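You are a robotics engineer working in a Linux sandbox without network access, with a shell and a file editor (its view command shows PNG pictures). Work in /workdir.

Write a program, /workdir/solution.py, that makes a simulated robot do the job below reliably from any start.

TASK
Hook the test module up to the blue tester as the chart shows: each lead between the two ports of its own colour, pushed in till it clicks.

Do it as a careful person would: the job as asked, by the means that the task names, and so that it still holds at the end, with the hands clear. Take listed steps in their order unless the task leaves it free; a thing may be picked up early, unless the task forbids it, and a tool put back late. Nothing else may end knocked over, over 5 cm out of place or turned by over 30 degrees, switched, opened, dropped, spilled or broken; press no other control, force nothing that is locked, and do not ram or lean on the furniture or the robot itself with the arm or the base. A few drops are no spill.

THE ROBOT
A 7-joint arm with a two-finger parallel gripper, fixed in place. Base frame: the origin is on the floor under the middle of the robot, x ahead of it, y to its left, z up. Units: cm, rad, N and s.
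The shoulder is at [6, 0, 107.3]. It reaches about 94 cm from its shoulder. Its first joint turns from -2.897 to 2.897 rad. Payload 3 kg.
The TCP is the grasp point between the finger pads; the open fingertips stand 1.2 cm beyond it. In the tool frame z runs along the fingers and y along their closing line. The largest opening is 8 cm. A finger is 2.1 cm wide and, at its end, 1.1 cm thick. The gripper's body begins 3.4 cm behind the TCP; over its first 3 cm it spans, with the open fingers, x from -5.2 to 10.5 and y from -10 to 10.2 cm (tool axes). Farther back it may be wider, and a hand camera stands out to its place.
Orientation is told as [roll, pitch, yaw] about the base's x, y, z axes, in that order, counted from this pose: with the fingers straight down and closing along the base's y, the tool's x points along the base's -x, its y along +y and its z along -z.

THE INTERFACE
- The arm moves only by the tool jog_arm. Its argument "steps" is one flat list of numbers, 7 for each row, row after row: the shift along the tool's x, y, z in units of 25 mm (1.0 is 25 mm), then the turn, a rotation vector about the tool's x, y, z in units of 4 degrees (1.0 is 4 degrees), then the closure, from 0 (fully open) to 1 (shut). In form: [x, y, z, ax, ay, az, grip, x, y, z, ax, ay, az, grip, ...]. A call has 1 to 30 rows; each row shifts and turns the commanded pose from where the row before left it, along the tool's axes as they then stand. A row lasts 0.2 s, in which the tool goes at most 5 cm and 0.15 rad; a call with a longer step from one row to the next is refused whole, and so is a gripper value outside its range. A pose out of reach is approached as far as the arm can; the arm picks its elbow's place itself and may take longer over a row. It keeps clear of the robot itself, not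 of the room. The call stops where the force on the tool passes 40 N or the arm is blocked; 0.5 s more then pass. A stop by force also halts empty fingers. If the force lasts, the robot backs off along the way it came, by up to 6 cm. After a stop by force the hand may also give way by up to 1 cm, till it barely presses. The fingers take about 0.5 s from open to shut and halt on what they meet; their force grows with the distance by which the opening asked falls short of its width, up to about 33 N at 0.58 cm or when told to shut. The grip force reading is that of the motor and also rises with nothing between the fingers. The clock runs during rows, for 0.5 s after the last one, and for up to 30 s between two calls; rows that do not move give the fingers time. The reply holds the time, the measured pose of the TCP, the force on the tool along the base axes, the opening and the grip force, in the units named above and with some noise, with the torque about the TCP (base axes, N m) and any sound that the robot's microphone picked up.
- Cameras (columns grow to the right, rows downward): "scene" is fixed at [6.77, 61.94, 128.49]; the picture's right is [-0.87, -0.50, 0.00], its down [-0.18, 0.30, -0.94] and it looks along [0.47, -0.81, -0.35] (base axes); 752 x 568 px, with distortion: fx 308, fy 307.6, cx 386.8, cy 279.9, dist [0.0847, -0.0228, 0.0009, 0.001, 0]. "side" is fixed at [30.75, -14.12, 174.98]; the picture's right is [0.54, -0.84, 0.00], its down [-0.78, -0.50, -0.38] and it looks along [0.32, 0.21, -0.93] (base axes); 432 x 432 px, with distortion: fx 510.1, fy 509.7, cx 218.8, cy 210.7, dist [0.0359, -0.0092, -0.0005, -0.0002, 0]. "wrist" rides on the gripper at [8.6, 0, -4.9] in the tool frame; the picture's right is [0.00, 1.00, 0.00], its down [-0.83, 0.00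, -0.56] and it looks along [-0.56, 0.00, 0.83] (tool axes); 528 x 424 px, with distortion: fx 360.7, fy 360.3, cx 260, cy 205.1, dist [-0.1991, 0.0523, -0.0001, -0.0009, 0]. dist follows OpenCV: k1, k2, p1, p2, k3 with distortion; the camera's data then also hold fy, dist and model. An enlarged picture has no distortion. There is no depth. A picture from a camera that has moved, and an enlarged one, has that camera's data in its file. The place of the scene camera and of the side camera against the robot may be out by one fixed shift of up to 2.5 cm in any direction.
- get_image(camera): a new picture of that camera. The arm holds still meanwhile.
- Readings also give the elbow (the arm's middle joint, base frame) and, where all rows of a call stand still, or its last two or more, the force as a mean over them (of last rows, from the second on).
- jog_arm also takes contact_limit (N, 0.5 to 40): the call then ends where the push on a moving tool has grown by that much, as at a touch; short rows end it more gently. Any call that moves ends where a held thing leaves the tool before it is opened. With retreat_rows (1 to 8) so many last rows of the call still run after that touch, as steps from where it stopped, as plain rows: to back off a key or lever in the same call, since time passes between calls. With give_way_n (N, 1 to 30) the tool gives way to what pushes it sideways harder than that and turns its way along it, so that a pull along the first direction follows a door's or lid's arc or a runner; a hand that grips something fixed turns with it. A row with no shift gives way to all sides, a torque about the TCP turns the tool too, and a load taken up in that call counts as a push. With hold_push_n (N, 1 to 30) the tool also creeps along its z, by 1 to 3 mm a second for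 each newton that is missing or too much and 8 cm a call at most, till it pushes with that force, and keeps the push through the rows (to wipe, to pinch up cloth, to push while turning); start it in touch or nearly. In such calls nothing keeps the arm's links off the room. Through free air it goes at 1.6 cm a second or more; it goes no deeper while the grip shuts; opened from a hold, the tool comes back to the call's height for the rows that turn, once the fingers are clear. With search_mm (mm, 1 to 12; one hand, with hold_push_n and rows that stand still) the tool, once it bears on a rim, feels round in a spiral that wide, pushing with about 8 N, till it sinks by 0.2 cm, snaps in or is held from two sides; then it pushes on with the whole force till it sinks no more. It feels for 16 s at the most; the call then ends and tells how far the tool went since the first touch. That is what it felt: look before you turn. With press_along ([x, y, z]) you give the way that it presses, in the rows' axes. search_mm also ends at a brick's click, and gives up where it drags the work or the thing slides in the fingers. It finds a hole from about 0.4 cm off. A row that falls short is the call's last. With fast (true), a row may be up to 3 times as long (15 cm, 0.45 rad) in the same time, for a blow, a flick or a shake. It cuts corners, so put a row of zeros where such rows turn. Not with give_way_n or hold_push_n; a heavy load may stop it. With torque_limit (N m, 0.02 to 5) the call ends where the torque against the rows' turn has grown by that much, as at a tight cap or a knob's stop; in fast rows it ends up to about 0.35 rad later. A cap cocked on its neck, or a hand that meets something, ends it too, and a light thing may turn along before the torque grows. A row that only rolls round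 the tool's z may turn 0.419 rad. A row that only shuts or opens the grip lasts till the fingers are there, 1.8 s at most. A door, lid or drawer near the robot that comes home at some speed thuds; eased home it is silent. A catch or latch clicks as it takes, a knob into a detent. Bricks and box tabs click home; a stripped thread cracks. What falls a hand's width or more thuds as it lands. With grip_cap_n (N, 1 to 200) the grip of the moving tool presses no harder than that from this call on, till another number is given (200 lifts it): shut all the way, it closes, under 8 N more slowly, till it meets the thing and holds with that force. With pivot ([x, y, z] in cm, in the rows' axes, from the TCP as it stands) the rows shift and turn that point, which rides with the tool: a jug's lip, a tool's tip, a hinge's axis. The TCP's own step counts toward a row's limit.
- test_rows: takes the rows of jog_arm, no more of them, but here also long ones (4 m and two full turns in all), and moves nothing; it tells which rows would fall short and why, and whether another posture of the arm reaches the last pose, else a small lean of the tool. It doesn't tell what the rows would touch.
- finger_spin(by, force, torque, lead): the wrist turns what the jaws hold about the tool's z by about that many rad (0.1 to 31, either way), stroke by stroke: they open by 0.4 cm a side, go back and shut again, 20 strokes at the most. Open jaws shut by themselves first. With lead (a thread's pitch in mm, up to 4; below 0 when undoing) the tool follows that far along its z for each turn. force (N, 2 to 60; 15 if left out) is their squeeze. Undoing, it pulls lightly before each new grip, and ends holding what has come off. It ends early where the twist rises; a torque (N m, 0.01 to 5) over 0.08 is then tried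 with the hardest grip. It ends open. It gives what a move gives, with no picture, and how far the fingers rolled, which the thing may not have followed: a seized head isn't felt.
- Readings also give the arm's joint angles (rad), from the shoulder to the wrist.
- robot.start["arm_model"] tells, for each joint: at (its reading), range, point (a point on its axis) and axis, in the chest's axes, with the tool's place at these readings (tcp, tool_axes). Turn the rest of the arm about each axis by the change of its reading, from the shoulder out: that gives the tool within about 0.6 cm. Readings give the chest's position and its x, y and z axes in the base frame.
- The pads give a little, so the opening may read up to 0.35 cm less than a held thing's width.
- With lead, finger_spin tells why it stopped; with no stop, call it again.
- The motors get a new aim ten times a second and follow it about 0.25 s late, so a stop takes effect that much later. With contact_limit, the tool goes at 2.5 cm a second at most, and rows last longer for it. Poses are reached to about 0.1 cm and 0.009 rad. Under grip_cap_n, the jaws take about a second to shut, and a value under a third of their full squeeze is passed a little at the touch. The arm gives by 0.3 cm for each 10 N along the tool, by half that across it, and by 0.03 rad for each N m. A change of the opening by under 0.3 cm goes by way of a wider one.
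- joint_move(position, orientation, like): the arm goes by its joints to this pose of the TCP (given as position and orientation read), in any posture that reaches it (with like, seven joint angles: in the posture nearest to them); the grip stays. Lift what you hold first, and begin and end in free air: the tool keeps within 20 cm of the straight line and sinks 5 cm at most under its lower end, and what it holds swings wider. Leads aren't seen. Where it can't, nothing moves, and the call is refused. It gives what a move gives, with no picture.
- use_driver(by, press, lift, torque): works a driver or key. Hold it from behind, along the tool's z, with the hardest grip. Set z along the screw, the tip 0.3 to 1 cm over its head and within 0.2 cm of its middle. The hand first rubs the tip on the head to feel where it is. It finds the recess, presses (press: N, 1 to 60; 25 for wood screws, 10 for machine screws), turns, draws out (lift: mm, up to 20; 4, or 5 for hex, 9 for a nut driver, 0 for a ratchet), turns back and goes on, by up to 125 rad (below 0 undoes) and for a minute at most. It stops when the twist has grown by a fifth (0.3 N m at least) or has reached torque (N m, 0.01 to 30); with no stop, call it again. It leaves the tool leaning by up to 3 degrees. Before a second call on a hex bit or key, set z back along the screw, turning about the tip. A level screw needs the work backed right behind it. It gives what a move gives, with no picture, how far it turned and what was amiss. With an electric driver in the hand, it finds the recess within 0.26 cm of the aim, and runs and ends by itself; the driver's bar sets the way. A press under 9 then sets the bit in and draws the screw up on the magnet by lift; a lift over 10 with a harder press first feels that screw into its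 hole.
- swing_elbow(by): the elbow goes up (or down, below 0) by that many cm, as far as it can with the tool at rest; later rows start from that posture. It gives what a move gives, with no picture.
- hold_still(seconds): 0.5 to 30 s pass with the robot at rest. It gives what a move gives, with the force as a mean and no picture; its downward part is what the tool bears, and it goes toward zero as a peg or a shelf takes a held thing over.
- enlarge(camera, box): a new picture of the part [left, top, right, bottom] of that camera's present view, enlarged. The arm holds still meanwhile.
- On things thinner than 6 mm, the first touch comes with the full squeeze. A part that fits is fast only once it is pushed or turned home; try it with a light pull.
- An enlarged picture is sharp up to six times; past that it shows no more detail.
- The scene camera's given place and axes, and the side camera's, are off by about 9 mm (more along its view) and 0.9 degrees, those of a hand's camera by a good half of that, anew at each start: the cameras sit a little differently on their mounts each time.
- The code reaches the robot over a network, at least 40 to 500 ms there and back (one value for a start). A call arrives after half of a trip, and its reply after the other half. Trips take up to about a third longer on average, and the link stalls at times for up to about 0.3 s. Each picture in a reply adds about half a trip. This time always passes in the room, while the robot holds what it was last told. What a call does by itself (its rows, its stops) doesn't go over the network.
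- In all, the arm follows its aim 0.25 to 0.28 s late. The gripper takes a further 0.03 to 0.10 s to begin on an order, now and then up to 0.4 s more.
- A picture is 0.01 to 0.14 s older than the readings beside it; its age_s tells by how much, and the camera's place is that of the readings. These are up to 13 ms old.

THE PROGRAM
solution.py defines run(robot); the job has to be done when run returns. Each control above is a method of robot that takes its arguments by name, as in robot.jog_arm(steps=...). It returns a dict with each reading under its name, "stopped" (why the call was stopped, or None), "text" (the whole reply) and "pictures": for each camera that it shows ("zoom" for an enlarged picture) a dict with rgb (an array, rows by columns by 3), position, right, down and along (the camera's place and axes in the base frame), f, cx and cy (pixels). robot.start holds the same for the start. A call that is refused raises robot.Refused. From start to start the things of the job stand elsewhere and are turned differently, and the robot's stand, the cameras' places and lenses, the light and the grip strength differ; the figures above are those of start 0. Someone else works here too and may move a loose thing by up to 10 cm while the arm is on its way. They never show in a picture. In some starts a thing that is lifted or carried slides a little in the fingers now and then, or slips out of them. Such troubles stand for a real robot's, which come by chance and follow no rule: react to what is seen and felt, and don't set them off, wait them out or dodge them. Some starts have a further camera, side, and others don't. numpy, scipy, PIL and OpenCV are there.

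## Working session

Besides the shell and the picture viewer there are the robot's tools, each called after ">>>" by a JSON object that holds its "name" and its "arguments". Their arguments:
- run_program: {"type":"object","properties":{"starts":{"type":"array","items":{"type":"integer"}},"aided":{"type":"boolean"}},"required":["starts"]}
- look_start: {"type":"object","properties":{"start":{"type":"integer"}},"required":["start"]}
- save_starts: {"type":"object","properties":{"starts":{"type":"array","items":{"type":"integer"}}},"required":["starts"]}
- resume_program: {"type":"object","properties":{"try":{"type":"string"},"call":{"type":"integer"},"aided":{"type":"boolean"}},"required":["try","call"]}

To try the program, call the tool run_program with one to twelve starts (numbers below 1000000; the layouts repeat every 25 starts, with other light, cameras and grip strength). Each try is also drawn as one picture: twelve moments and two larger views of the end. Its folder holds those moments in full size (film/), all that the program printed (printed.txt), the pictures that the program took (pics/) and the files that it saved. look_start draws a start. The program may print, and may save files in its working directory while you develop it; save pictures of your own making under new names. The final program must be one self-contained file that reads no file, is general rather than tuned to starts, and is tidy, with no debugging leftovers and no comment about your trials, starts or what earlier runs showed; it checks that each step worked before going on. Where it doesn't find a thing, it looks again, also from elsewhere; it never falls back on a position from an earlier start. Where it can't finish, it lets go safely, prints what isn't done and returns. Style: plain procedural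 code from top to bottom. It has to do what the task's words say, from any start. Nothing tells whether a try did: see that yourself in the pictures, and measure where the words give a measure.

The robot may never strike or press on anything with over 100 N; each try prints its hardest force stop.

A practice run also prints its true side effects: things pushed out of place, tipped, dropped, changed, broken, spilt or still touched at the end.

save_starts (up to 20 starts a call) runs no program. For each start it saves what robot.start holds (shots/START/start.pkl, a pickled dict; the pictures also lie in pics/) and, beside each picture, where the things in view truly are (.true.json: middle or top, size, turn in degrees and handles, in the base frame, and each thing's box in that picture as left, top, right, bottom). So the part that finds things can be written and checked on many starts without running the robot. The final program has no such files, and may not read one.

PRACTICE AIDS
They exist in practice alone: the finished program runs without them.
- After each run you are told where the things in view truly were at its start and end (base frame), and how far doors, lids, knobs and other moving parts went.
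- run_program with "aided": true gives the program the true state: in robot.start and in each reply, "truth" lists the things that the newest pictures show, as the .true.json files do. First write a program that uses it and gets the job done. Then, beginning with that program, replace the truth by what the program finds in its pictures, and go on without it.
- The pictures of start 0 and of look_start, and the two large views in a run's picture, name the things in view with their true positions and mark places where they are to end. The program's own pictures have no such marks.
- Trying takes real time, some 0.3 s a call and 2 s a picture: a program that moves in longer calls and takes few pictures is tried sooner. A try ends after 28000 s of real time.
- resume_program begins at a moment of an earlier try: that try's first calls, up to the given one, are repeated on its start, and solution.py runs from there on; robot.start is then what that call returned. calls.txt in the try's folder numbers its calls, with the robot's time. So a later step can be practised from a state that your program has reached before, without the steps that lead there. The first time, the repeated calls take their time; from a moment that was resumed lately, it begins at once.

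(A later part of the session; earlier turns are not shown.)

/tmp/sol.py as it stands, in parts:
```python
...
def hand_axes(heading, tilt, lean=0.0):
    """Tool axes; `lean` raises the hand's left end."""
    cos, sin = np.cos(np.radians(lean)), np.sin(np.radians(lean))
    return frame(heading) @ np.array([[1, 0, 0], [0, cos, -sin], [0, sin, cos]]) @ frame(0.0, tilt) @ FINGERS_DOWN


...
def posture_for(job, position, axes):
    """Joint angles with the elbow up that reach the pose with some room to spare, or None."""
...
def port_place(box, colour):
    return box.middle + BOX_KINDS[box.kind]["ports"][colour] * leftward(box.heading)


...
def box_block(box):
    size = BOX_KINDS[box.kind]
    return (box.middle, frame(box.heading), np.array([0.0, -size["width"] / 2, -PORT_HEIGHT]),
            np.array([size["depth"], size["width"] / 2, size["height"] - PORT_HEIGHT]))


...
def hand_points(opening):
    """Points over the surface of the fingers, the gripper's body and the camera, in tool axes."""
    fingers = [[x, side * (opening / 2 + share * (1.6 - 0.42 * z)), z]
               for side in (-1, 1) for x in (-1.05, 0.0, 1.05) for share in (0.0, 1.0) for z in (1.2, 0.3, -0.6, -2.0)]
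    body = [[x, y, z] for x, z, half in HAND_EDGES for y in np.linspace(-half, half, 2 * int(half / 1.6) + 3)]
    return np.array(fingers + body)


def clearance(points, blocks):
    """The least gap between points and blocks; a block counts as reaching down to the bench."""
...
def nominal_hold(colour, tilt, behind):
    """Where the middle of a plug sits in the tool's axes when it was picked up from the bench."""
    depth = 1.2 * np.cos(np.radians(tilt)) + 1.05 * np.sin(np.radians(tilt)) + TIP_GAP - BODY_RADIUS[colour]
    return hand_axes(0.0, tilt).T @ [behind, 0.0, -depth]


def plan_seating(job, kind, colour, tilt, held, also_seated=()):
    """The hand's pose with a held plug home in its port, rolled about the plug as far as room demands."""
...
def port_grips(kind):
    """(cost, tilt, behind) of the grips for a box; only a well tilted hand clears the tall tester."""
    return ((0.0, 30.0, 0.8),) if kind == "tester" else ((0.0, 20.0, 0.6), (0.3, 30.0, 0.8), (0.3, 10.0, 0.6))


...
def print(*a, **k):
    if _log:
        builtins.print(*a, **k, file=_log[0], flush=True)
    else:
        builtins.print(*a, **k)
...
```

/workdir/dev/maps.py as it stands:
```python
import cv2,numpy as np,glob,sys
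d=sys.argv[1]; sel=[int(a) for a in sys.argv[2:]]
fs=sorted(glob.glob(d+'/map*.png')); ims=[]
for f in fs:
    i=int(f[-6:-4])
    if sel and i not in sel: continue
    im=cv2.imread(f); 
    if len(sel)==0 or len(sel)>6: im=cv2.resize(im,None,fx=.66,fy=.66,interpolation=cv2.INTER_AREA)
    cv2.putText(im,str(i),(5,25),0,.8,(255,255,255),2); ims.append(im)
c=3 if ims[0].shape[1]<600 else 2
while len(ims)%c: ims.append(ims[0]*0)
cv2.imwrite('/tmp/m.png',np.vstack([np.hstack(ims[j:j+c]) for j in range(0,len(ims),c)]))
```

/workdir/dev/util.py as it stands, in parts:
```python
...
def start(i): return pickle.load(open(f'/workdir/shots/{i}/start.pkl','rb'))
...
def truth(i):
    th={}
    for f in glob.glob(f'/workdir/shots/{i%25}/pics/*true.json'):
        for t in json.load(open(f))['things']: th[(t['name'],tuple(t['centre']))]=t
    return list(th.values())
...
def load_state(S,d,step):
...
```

View /tmp/m.png

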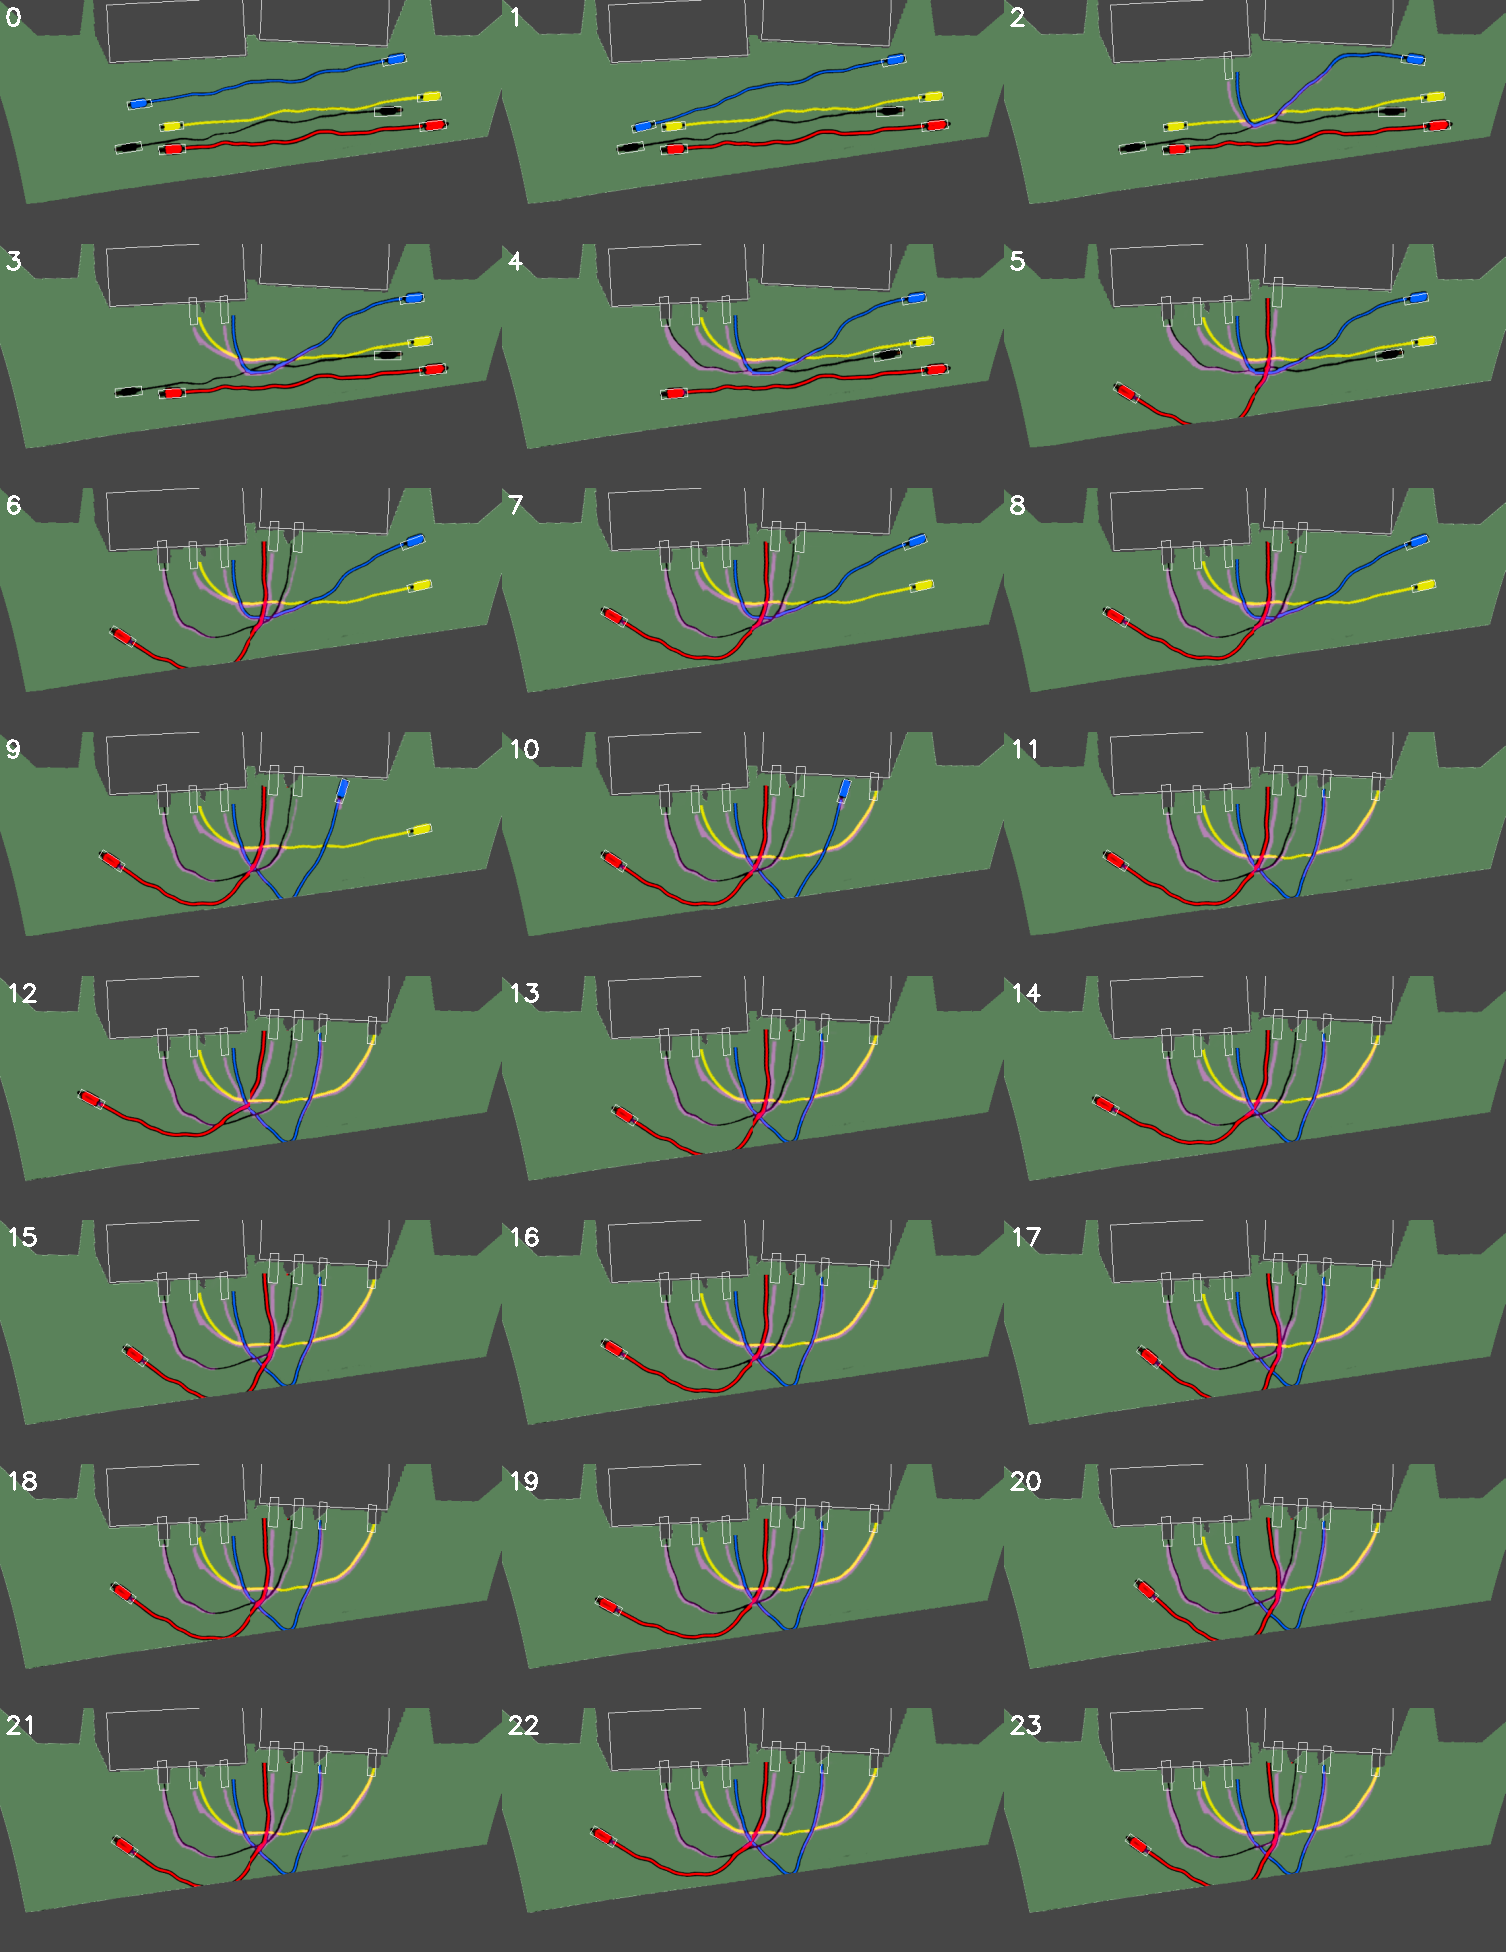

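```bash
cd /workdir && cat > /tmp/a.py <<'E'
import sys; sys.path[:0]=['/tmp','/workdir/dev']
import sol as S, util, numpy as np
job=util.load_state(S,'runs/012_start119',11)
p=job.plugs[0]
for c,t,b in S.port_grips('module'):
    s=S.plan_seating(job,'module','red',t,S.nominal_hold('red',t,b))
    print(t,s.position.round(1),s.room,S.posture_for(job,s.position,s.axes), S.posture_for(job,S.port_place(job.boxes['module'],'red'),s.axes))
E
python /tmp/a.py; python dev/maps.py runs/012_start101; for s in 101 115; do echo == $s; grep -v "^   opt" runs/012_start$s/log.txt | grep -v -E "look q|carry h9.0 True" | cut -c1-170; done
```

```text
20.0 [29.9 79.9 79.8] 1.3028985761839893 [ 1.32711971  1.20234115 -0.03711741  0.94194202 -0.2535071   0.72797077
  0.7947091 ] None
30.0 [29.7 79.7 79.8] 1.3906733260263384 [ 1.35477475  1.13211991 -0.08129653  1.12323689 -0.48656562  0.50996983
  1.026853  ] [ 1.3308573   1.26469585 -0.07332571  0.90581055 -0.42814489  0.58247268
  0.94641806]
10.0 [29.9 79.9 79.6] 1.1007556011739088 None None
== 101
DBG calib [15, 15] 0.142 [(array([68.86, 40.36, 78.74]), np.float64(34.26)), (array([44.66, 64.28, 78.76]), np.float64(45.3))]
0 rake blue module t 53.2 8 / 8
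  rake down [-0.09 -0.05 -0.04] False 31 [-8. -8. -0.]
  rake end [ 0.    0.01 -0.01] False [1.0, 1.0, 0.1]
1 plug_in red tester t 86.9 8 / 8
  grip 1.93 [ 0.03 -0.02 -0.03] F[0.6, -0.7, -0.2] c0.0 body turn 0 tilt 30.0 op 3.8 cov False
  seating lean 6 room 0.87
  push1 short 0.69 False snaps 0  push2 short 0.01 True snaps 1
2 plug_in red module t 141.5 7 / 7
  grip 1.91 [-0.03 -0.06 -0.02] F[0.3, -0.5, -0.5] c0.0 body turn 0 tilt 20.0 op 3.8 cov False
  push1 short 0.77 False snaps 0  push2 short -0.15 True snaps 1
3 plug_in black tester t 190.9 6 / 6
  grip 1.9 [ 0.01  0.08 -0.02] F[0.5, -0.6, -0.4] c0.8 body turn 0 tilt 30.0 op 2.9 cov False
  push1 short 0.76 False snaps 0  push2 short -0.02 True snaps 1
4 plug_in black module t 246.6 5 / 5
  grip 1.89 [-0.01  0.06 -0.02] F[0.2, 0.8, 0.0] c0.0 body turn 0 tilt 20.0 op 3.8 cov False
  push1 short 0.72 False snaps 0  push2 short -0.01 True snaps 1
5 rake yellow tester t 303.5 4 / 4
  rake down [0.13 0.04 0.03] False 5 [-5. -3.  0.]
  rake end [ 0.11  0.01 -0.  ] False [1.0, -0.4, -0.5]
6 shift blue tester t 335.3 4 / 4
  grip 1.55 [-0.08 -0.01 -0.04] F[0.8, -0.5, -0.4] c1.4 body turn 165 tilt 28.0 op 4.1 cov False
7 plug_in yellow module t 380.6 4 / 4
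  grip 1.57 [ 0.02  0.03 -0.04] F[-0.8, 0.4, 0.4] c0.4 body turn 0 tilt 30.0 op 3.5 cov False
  push1 short 0.70 False snaps 0  push2 short 0.06 True snaps 1
8 plug_in yellow tester t 433.0 3 / 3
  grip 1.53 [0.06 0.   0.02] F[-0.2, 0.6, 0.3] c0.0 body turn 0 tilt 30.0 op 3.5 cov False
  push1 short 0.73 False snaps 0  push2 short 0.07 True snaps 1
9 haul blue module t 479.5 2 / 2
  touch [0.08 0.06 1.25] [0.1, -0.9, 0.9] 0 18.0 2.7
10 plug_in blue tester t 506.6 2 / 2
  grip 1.52 [-0.04 -0.01 -0.01] F[-0.4, 0.0, -0.7] c0.0 body turn 0 tilt 30.0 op 3.5 cov False
  carry h14.0 True None 1.52 F[-1.3, 0.2, 0.6]
  push1 short 0.74 False snaps 0  push2 short 0.17 True snaps 1
11 haul blue module t 564.0 1 / 1
  grip 0.33 [ 0.07 -0.01  0.08] F[-0.5, 0.3, 2.2] c1.3 lead turn 0 tilt 3.0 op 2.7 cov True
12 rake blue module t 603.3 1 / 1
  rake down [-0.05 -0.13 -0.03] False 23 [-4. -4. -0.]
  rake end [-0.09 -0.09  0.02] False [1.0, -0.2, 0.5]
13 shift blue module t 633.0 1 / 1
  grip 1.55 [-0.03  0.04 -0.06] F[0.8, 1.0, 3.7] c4.0 body turn -15 tilt 28.0 op 3.2 cov False
14 plug_in blue module t 676.5 1 / 1
  grip 1.57 [-0.04  0.01  0.07] F[-0.2, -0.1, -0.1] c4.5 body turn 0 tilt 20.0 op 3.5 cov True
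  push1 short 0.70 False snaps 0  push2 short 0.02 True snaps 1
  check t-red q1.00 out -0.13  check t-black q0.56 out -0.13  check t-yellow q1.00 out 0.03  check t-blue q1.00 out -0.14
  check m-red q1.00 out -0.22  check m-black q0.52 out -0.29  check m-yellow q0.00 out 0.00  check m-blue q1.00 out -0.03  check m-yellow q0.00 out 0.00  check m-yellow q
Not done (no loose plug can be found and reached). Not plugged in: yellow in the module.
== 115
  SHORT [-3.  -1.1 -0.1] 0.08 [ 2.859 -0.867 -0.682  2.576 -0.583  1.213  0.489]
DBG calib [17, 14] 0.217 [(array([38.17, 69.88, 78.84]), np.float64(49.96)), (array([57.81, 42.89, 78.85]), np.float64(38.0))]
0 plug_in blue module t 58.7 8 / 8
  grip 1.53 [ 0.07 -0.01  0.13] F[-0.3, -0.7, -0.1] c0.7 body turn -8 tilt 20.0 op 3.8 cov False
  seating lean -24 room 0.42
  push1 short 0.71 False snaps 0  push2 short 0.05 True snaps 1
1 plug_in yellow module t 111.4 7 / 7
  grip 1.52 [-0.02  0.1   0.1 ] F[0.1, 0.2, 0.3] c0.0 body turn 0 tilt 20.0 op 3.5 cov False
  push1 short 0.73 False snaps 0  push2 short -0.19 True snaps 1
2 plug_in black module t 158.8 6 / 6
  grip 1.93 [ 0.06  0.04 -0.03] F[0.3, -1.0, -0.6] c0.5 body turn 0 tilt 20.0 op 2.9 cov False
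  push1 short 0.88 False snaps 0  push2 short -0.30 True snaps 1
3 plug_in red module t 208.1 5 / 5
  grip 1.9 [-0.11 -0.01 -0.07] F[-0.3, -0.8, 0.4] c0.0 body turn 0 tilt 20.0 op 3.8 cov False
  push1 short 0.71 False snaps 0  push2 short -0.72 True snaps 1
4 haul red tester t 259.4 4 / 4
  grip 0.5 [-0.03 -0.04 -0.05] F[-1.7, -0.3, 0.0] c1.2 lead turn 20 tilt 18.0 op 3.5 cov False
5 plug_in black tester t 294.0 4 / 4
  grip 1.92 [0.06 0.05 0.11] F[-0.1, 0.1, -0.2] c0.0 body turn 0 tilt 30.0 op 3.8 cov False
  push1 short 0.65 False snaps 0  push2 short -0.25 True snaps 1
6 shift yellow tester t 343.3 3 / 3
  grip 1.54 [ 0.04 -0.    0.07] F[0.4, 1.0, 0.2] c0.3 body turn -15 tilt 4.0 op 4.1 cov False
7 rake blue tester t 383.5 3 / 3
  rake down [ 0.03 -0.01  0.03] False 31 [-8. -6. -0.]
  rake end [0.1  0.05 0.05] False [0.0, -0.6, -0.1]
8 plug_in yellow tester t 414.4 3 / 3
  grip 1.54 [-0.07 -0.1  -0.02] F[0.2, -0.6, -0.1] c0.5 body turn 0 tilt 30.0 op 3.5 cov False
  push1 short 0.68 False snaps 0  push2 short -0.13 True snaps 1
9 plug_in blue tester t 460.1 2 / 2
  grip 1.56 [ 0.03 -0.06  0.03] F[0.0, 0.5, -0.3] c1.1 body turn -16 tilt 30.0 op 4.2 cov False
  carry h11.0 True None 1.56 F[0.5, 0.4, -0.4]
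  push1 short 0.95 True snaps 0  STOP stopped in row 4: it sank and bears again, or is held from two sides; the commanded pose is now the measured one [55.52 41.18 80.01]
  search [-0.43  0.06 -0.04] snaps 1 op 1.53
10 shift red tester t 514.6 1 / 1
  grip 1.92 [-0.1   0.03 -0.04] F[-0.3, -0.2, 2.5] c2.0 body turn -15 tilt 28.0 op 3.5 cov False
11 plug_in red tester t 557.0 1 / 1
  grip 1.94 [ 0.07 -0.08 -0.01] F[0.3, -0.1, 1.2] c0.0 body turn 0 tilt 30.0 op 3.8 cov False
  push1 short 0.77 False snaps 0  push2 short -0.15 True snaps 1
  check m-red q1.00 out -0.78  check m-black q0.50 out -0.66  check m-yellow q1.00 out -0.48  check m-blue q0.83 out -0.51  check m-black q0.33 out -0.70  check m-black q
  check t-red q1.00 out -0.24  check t-black q1.00 out -0.18  check t-yellow q1.00 out -0.14  check t-blue q1.00 out -0.20
13 haul black module t 638.7 0 / 1
  grip 0.48 [-0.    0.02 -0.01] F[-0.4, 0.0, -0.4] c0.9 lead turn 0 tilt 3.0 op 2.7 cov False
  haul stopped [-3.8 13.7  0.9] 0.49
14 haul black module t 689.7 0 / 1
  grip 0.5 [-0.02  0.06  0.07] F[0.9, -0.1, -0.6] c0.8 lead turn 0 tilt 3.0 op 2.7 cov False
  haul stopped [-5.4 13.2  0.9] 0.5
15 rake black module t 744.1 0 / 1
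  rake down [-0.02 -0.02  0.03] False 31 [ -2. -10.  -0.]
  rake end [ 0.01 -0.    0.11] False [0.4, -0.6, 0.0]
16 haul black module t 794.7 0 / 1
  grip 0.51 [-0.04  0.05  0.01] F[0.8, 0.9, 0.6] c0.9 lead turn 0 tilt 3.0 op 2.7 cov False
  haul stopped [-5.  13.4  0.6] 0.51
17 rake black module t 845.0 0 / 1
  rake down [-0.02  0.14 -0.12] False 14 [-6. -2. -0.]
  rake end [ 4.56 -1.92 -0.16] True [-2.6, -1.8, 3.9]
18 haul black module t 892.6 0 / 1
  grip 0.49 [ 0.1   0.02 -0.03] F[1.8, -0.2, 0.1] c0.8 lead turn 0 tilt 3.0 op 2.7 cov False
  haul stopped [-4.9 13.3  0.9] 0.49
19 rake black module t 941.5 0 / 1
  rake down [-0.15 -0.01 -0.15] False 14 [  4. -12.  -0.]
  rake end [-0.24 -0.12 -0.13] False [-0.5, 0.6, 0.3]
20 haul black module t 990.9 0 / 1
  grip 0.49 [-0.08 -0.06 -0.04] F[0.3, 0.1, -0.6] c0.9 lead turn 0 tilt 3.0 op 2.7 cov False
  haul stopped [-5.6 13.2  0.7] 0.49
21 rake black module t 1041.2 0 / 1
  rake down [0.02 0.   0.05] False 5 [-6.  1.  0.]
  rake end [ 0.06 -0.13  0.05] False [1.2, -0.5, 0.4]
22 haul black module t 1087.0 0 / 1
  grip 0.48 [ 0.1  -0.08  0.05] F[2.6, -0.6, 1.0] c0.8 lead turn 0 tilt 3.0 op 2.7 cov False
  haul stopped [-3.9 13.4  1.2] 0.48
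23 rake black module t 1136.0 0 / 1
  rake down [-0.19 -0.08  0.02] False 31 [  4. -12.  -0.]
  rake end [-0.2  -0.03  0.05] False [-1.2, 1.6, 0.1]
Not done (too many attempts). Not plugged in: black in the module.
```

View /tmp/m.png

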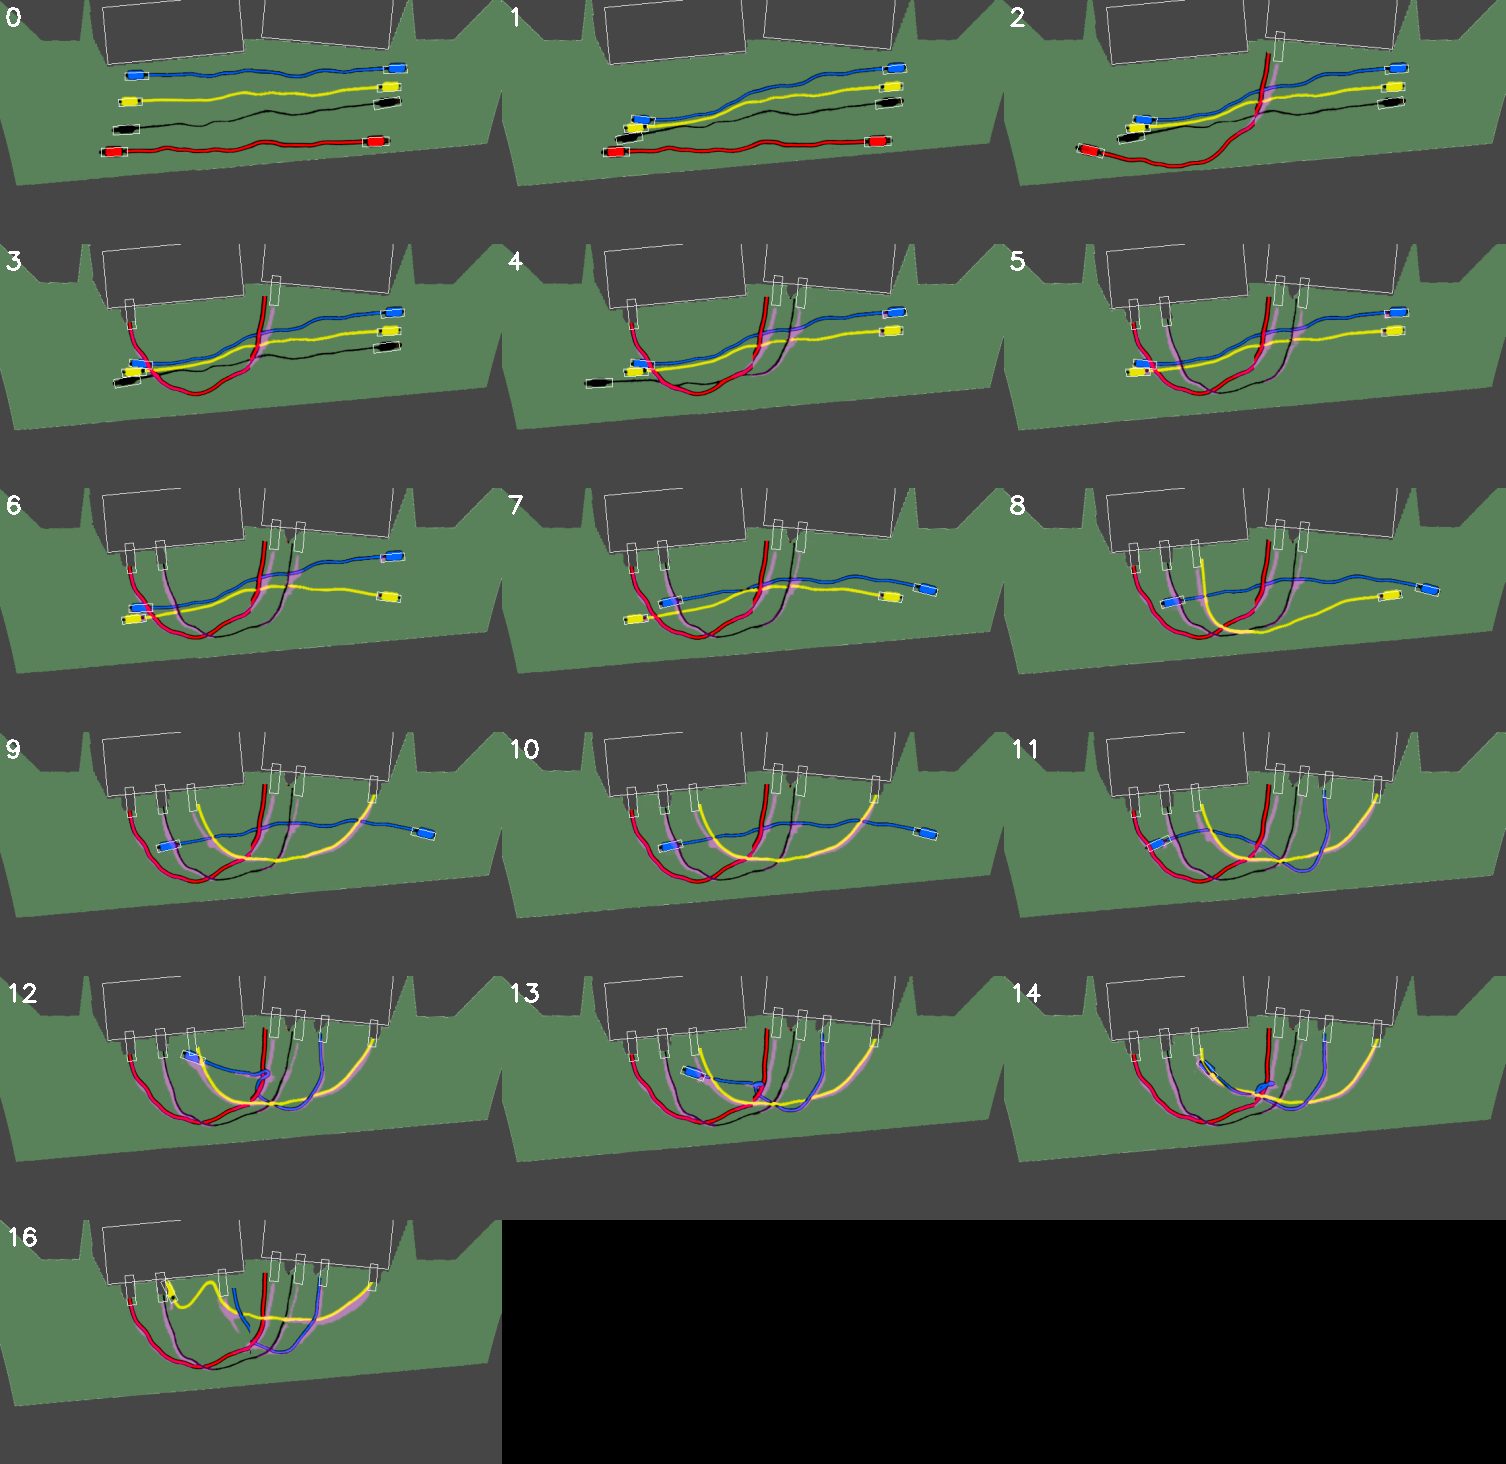

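```bash
cd /workdir && grep -n -A3 "PORT_ORDER =" dev/solution_run010.py runs/00[5-9]*/solution.py | grep -v '^--' | awk -F'solution' '{print $2}' | cut -c1-200 | sort | uniq -c | head -20; ls runs | tr '\n' ' '; ls -la --time-style=full-iso runs/012_start113/map00.png runs/012_start113/map23.png; nproc; python dev/maps.py runs/012_start106; grep -E "^[0-9]" runs/012_start106/log.txt | cut -d' ' -f1-4 | tr '\n' ';'
```

```text
      1 _run010.py-41-              ("tester", "red"), ("tester", "black"), ("tester", "yellow"), ("tester", "blue"))
      1 _run010.py-42-
      1 _run010.py-43-TIP_GAP = 0.12
      1 _run010.py:40:PORT_ORDER = (("module", "blue"), ("module", "yellow"), ("module", "black"), ("module", "red"),
003_start0 004_start0 005_start0 006_start0 007_start0 007_start3 008_start10 008_start12 008_start13 008_start14 008_start16 008_start18 008_start20 008_start24 008_start4 008_start5 008_start7 008_start8 009_start18 010_start10 010_start12 010_start13 010_start18 010_start24 010_start4 011_start18 012_start101 012_start102 012_start104 012_start106 012_start109 012_start110 012_start111 012_start113 012_start115 012_start116 012_start117 012_start119 -rw-r--r-- 1 agent agent 36562 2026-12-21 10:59:36.600114293 +0000 runs/012_start113/map00.png
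-rw-r--r-- 1 agent agent 45945 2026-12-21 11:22:31.899188005 +0000 runs/012_start113/map23.png
2
0 rake blue module;1 plug_in black module;2 haul blue module;3 plug_in red tester;4 plug_in red module;5 plug_in yellow module;6 plug_in black tester;7 plug_in yellow tester;8 haul blue module;9 shift blue tester;10 plug_in blue module;11 plug_in blue tester;12 plug_in blue tester;13 plug_in blue tester;14 shift blue tester;15 haul blue tester;16 plug_in blue tester;17 haul blue tester;18 shift blue tester;19 plug_in blue tester;
```

View /tmp/m.png

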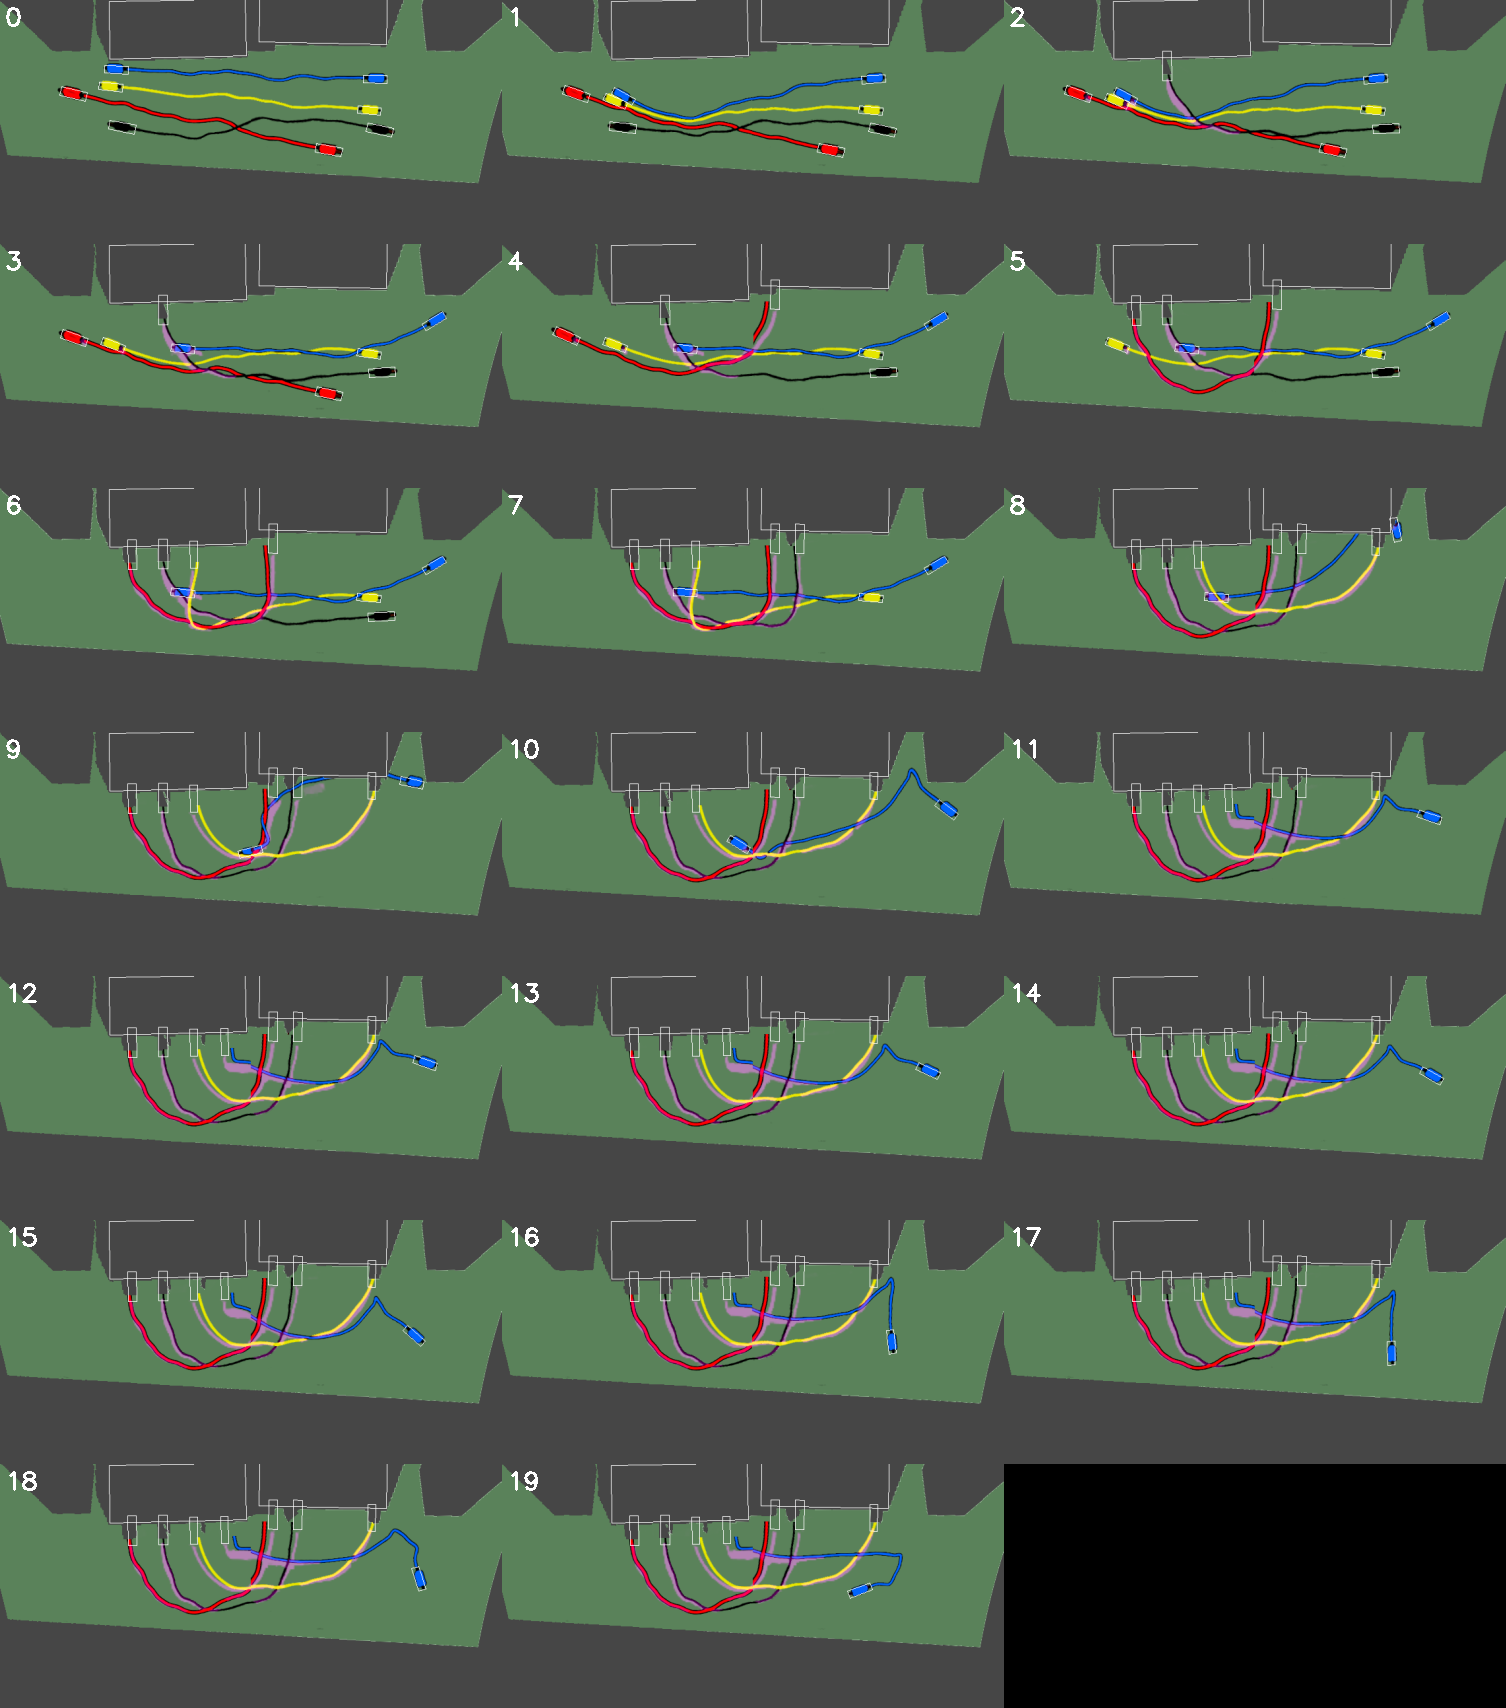

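```bash
cd /workdir && cat > /tmp/all.py <<'E'
import cv2,numpy as np,glob
seen={}
for f in sorted(glob.glob('runs/*/map00.png')):
    i=int(f.split('start')[1].split('/')[0])%25; seen[i]=f
ims=[]
for i in sorted(seen):
    im=cv2.imread(seen[i]); im=cv2.resize(im[:330,30:730],(455,215),interpolation=cv2.INTER_AREA); cv2.putText(im,str(i),(5,25),0,.8,(255,255,255),2); ims.append(im)
while len(ims)%4: ims.append(ims[0]*0)
cv2.imwrite('/tmp/m.png',np.vstack([np.hstack(ims[j:j+4]) for j in range(0,len(ims),4)])); print(sorted(seen))
E
python /tmp/all.py; grep -v "^   opt" runs/012_start106/log.txt | sed -n '/^11 /,$p' | cut -c1-160
```

```text
[1, 2, 4, 6, 9, 10, 11, 12, 13, 15, 16, 17, 18, 19, 24]
11 plug_in blue tester t 579.7 1 / 1
  look q0.97 d[-0.03  0.03 -0.01] h0.4 r-0.1
  look q1.00 d[ 0.17  0.04 -0.1 ] h0.7 r-3.2
  touch [0.01 0.03 2.26] [-1.0, -1.0, 0.3] 16 30.0 4.2
12 plug_in blue tester t 607.8 1 / 1
  look q0.97 d[-0.04  0.05 -0.01] h-0.1 r-0.1
  look q1.00 d[ 0.16  0.06 -0.09] h0.0 r-2.9
  touch [-0.07  0.11  0.3 ] [-1.6, -0.9, 1.9] 8 30.0 3.8
13 plug_in blue tester t 637.7 1 / 1
  look q0.94 d[-0.    0.02 -0.01] h0.4 r-0.1
  look q1.00 d[ 0.19  0.04 -0.09] h0.4 r-2.7
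  grip 0.0 [-0.19  0.1   0.3 ] F[-1.8, 1.8, 5.4] c0.8 body turn 8 tilt 30.0 op 3.8 cov False
14 shift blue tester t 670.5 1 / 1
  look q1.00 d[-0.04  0.03 -0.  ] h-0.5 r-0.0
  look q1.00 d[ 0.07  0.03 -0.07] h-0.6 r-2.1
  grip 1.54 [ 0.1   0.05 -0.01] F[-0.3, 0.3, 0.6] c0.1 body turn 0 tilt 4.0 op 3.5 cov False
  carry h9.0 True None 1.53 F[0.3, 0.1, -0.9]
15 haul blue tester t 708.5 1 / 1
  grip 0.32 [-0.05  0.05  0.03] F[0.1, -0.1, 0.5] c0.8 lead turn 0 tilt 3.0 op 2.7 cov False
16 plug_in blue tester t 744.9 1 / 1
  look q1.00 d[ 0.03  0.05 -0.01] h-1.9 r-0.1
  look q0.86 d[ 0.21  0.03 -0.05] h-1.5 r-1.4
  grip 0.0 [-0.02  0.01  0.14] F[0.7, 0.3, 2.6] c0.3 body turn 0 tilt 30.0 op 3.5 cov False
17 haul blue tester t 781.0 1 / 1
  grip 0.28 [0.11 0.06 0.03] F[0.3, 0.1, 0.8] c0.6 lead turn 0 tilt 3.0 op 2.7 cov False
18 shift blue tester t 820.9 1 / 1
  look q1.00 d[ 0.02  0.07 -0.  ] h-0.2 r-0.0
  look q1.00 d[ 0.12  0.07 -0.09] h-0.2 r-2.5
  grip 1.53 [ 0.06 -0.05 -0.07] F[-0.3, 1.5, 1.3] c0.1 body turn 0 tilt 4.0 op 3.5 cov False
  carry h9.0 True None 1.54 F[0.4, -1.2, 0.6]
19 plug_in blue tester t 868.4 1 / 1
  look q0.89 d[-0.01  0.04 -0.01] h-0.3 r-0.1
  look q0.82 d[ 0.17  0.04 -0.08] h0.2 r-2.6
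  grip 1.53 [ 0.05  0.05 -0.01] F[-1.1, -0.2, 0.8] c0.0 body turn 0 tilt 30.0 op 3.5 cov False
  carry h9.0 True None 1.53 F[-0.2, 0.9, -0.7]
  push1 short 0.68 False snaps 0  push2 short 0.09 True snaps 1
  check t-red q1.00 out 0.03  check t-black q0.65 out -0.03  check t-yellow q1.00 out 0.02  check t-blue q0.72 out 0.23
  check m-red q1.00 out -0.65  check m-black q0.60 out -0.55  check m-yellow q1.00 out -0.36  check m-blue q1.00 out -0.30
All four leads are plugged in.
```

View /tmp/m.png

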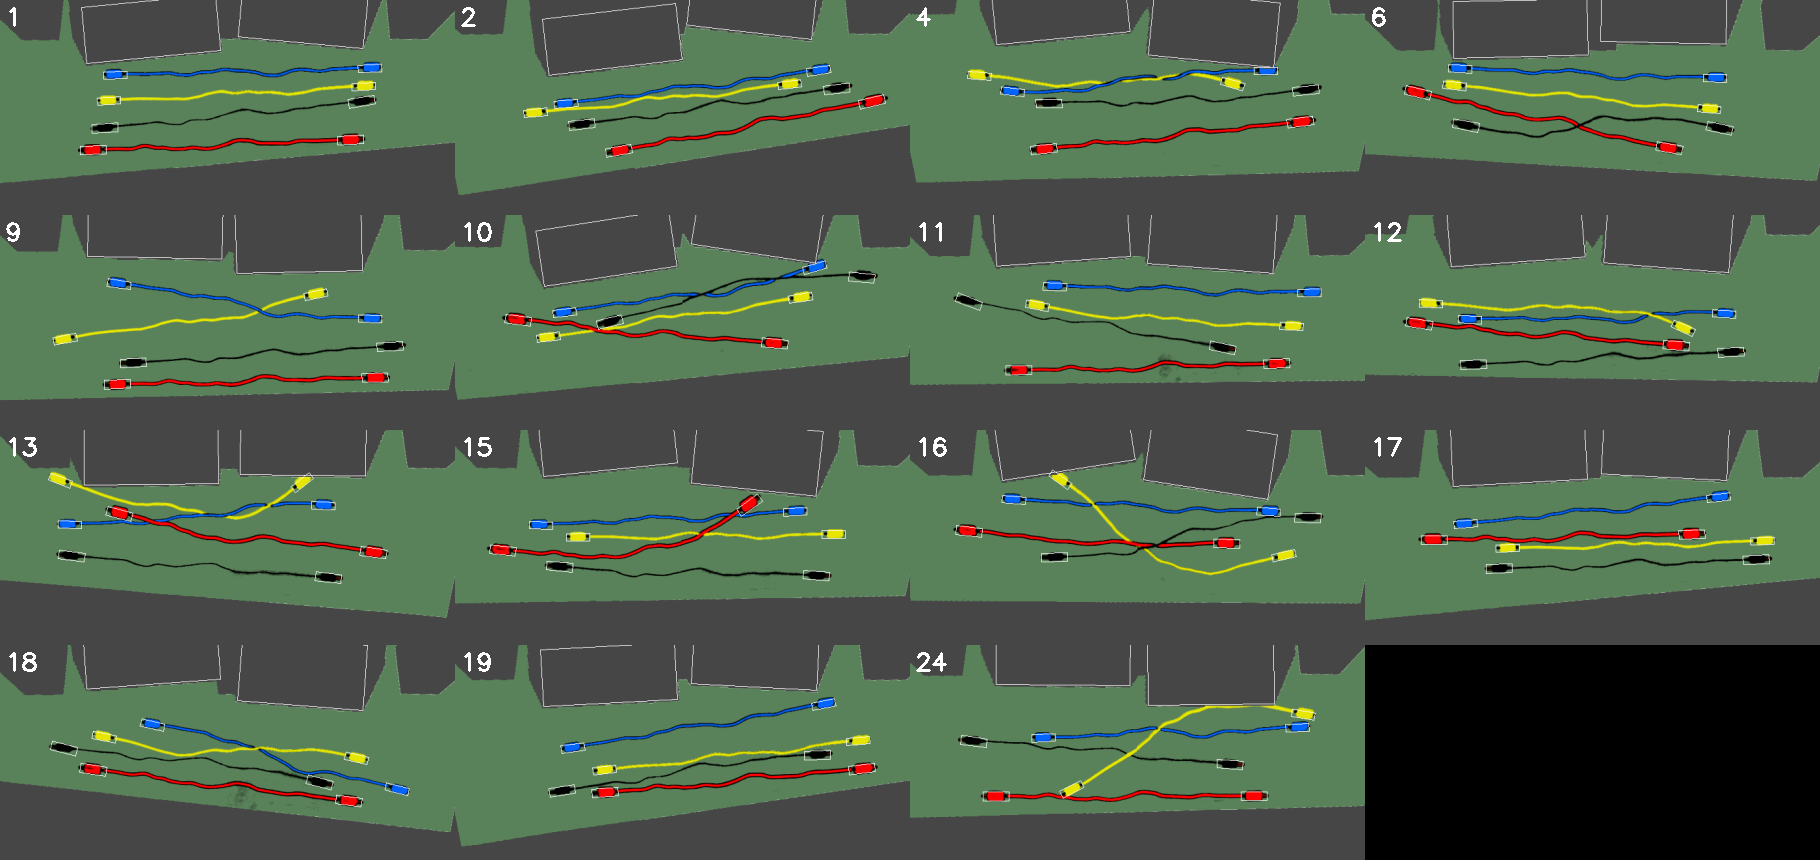

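```bash
cd /workdir && cat > /tmp/a.py <<'E'
import sys,glob; sys.path[:0]=['/tmp','/workdir/dev']
import sol as S, util, numpy as np
for d in sorted(glob.glob('runs/012_*')+glob.glob('runs/010_*')):
    job=util.load_state(S,d,0); i=int(d.split('start')[1])
    th=[t for t in util.truth(i) if 'plug' in t['name']]
    out=[]
    for p in job.plugs:
        dd=min(np.linalg.norm(np.array(t['centre'])[:2]-p.middle[:2]) for t in th) if th else -1
        if dd>1.2: out.append((p.kind[0],p.colour,round(dd,1)))
    print(i,len(th),out)
print(job.robot.start['arm_model']['range'])
# least distance from the face
for kind in ('module','tester'):
  box=S.SimpleNamespace(kind=kind,middle=np.array([0,0,4.8]),heading=0.)
  for off in (90,75,60,45,30,20,0):
    row=[]
    for tilt in (4,18,28,33):
        ax=S.hand_axes(off,tilt); pts=S.hand_points(5.0)@ax.T; pts[:,2]+=0.3-pts[:,2].min()
        row.append(next(d for d in np.arange(0,14,.1) if S.clearance(pts-[d,0,0],[S.box_block(box)])>0.3).round(1))
    print(kind,off,row)
E
python /tmp/a.py; grep -h "look q" runs/012_*/log.txt runs/010_*/log.txt | awk '{q=substr($2,2)+0; if (q<0.6) print}' | head -20
```

```text
10 8 []
12 8 []
13 8 []
18 8 []
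24 8 []
4 8 []
101 8 []
102 8 []
104 8 []
106 8 []
109 8 []
110 8 []
111 8 []
113 8 []
115 8 []
116 8 []
117 8 []
119 8 []
[[-2.86234, 2.86234], [-1.72788, 1.72788], [-2.86234, 2.86234], [0.10472, 3.03687], [-2.86234, 2.86234], [-0.57596, 3.12414], [-3.64774, 2.07694]]
module 90 [np.float64(11.3), np.float64(11.3), np.float64(11.3), np.float64(11.3)]
module 75 [np.float64(10.9), np.float64(10.6), np.float64(10.4), np.float64(10.3)]
module 60 [np.float64(10.5), np.float64(10.0), np.float64(9.7), np.float64(9.5)]
module 45 [np.float64(9.6), np.float64(8.8), np.float64(8.3), np.float64(8.0)]
module 30 [np.float64(8.1), np.float64(7.0), np.float64(6.4), np.float64(6.0)]
module 20 [np.float64(7.3), np.float64(5.6), np.float64(4.9), np.float64(4.5)]
module 0 [np.float64(5.4), np.float64(3.8), np.float64(2.6), np.float64(2.0)]
tester 90 [np.float64(11.3), np.float64(11.3), np.float64(11.3), np.float64(11.3)]
tester 75 [np.float64(10.9), np.float64(10.6), np.float64(10.4), np.float64(10.3)]
tester 60 [np.float64(10.5), np.float64(10.0), np.float64(9.7), np.float64(9.5)]
tester 45 [np.float64(9.6), np.float64(8.8), np.float64(8.3), np.float64(8.0)]
tester 30 [np.float64(8.1), np.float64(7.0), np.float64(6.4), np.float64(6.0)]
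tester 20 [np.float64(7.4), np.float64(5.6), np.float64(4.9), np.float64(4.5)]
tester 0 [np.float64(5.4), np.float64(3.8), np.float64(2.6), np.float64(2.0)]
  look q0.51 d[-0.02  0.06 -0.  ] h1.0 r-0.0
  look q0.57 d[ 0.09  0.06 -0.03] h0.7 r-2.9
```

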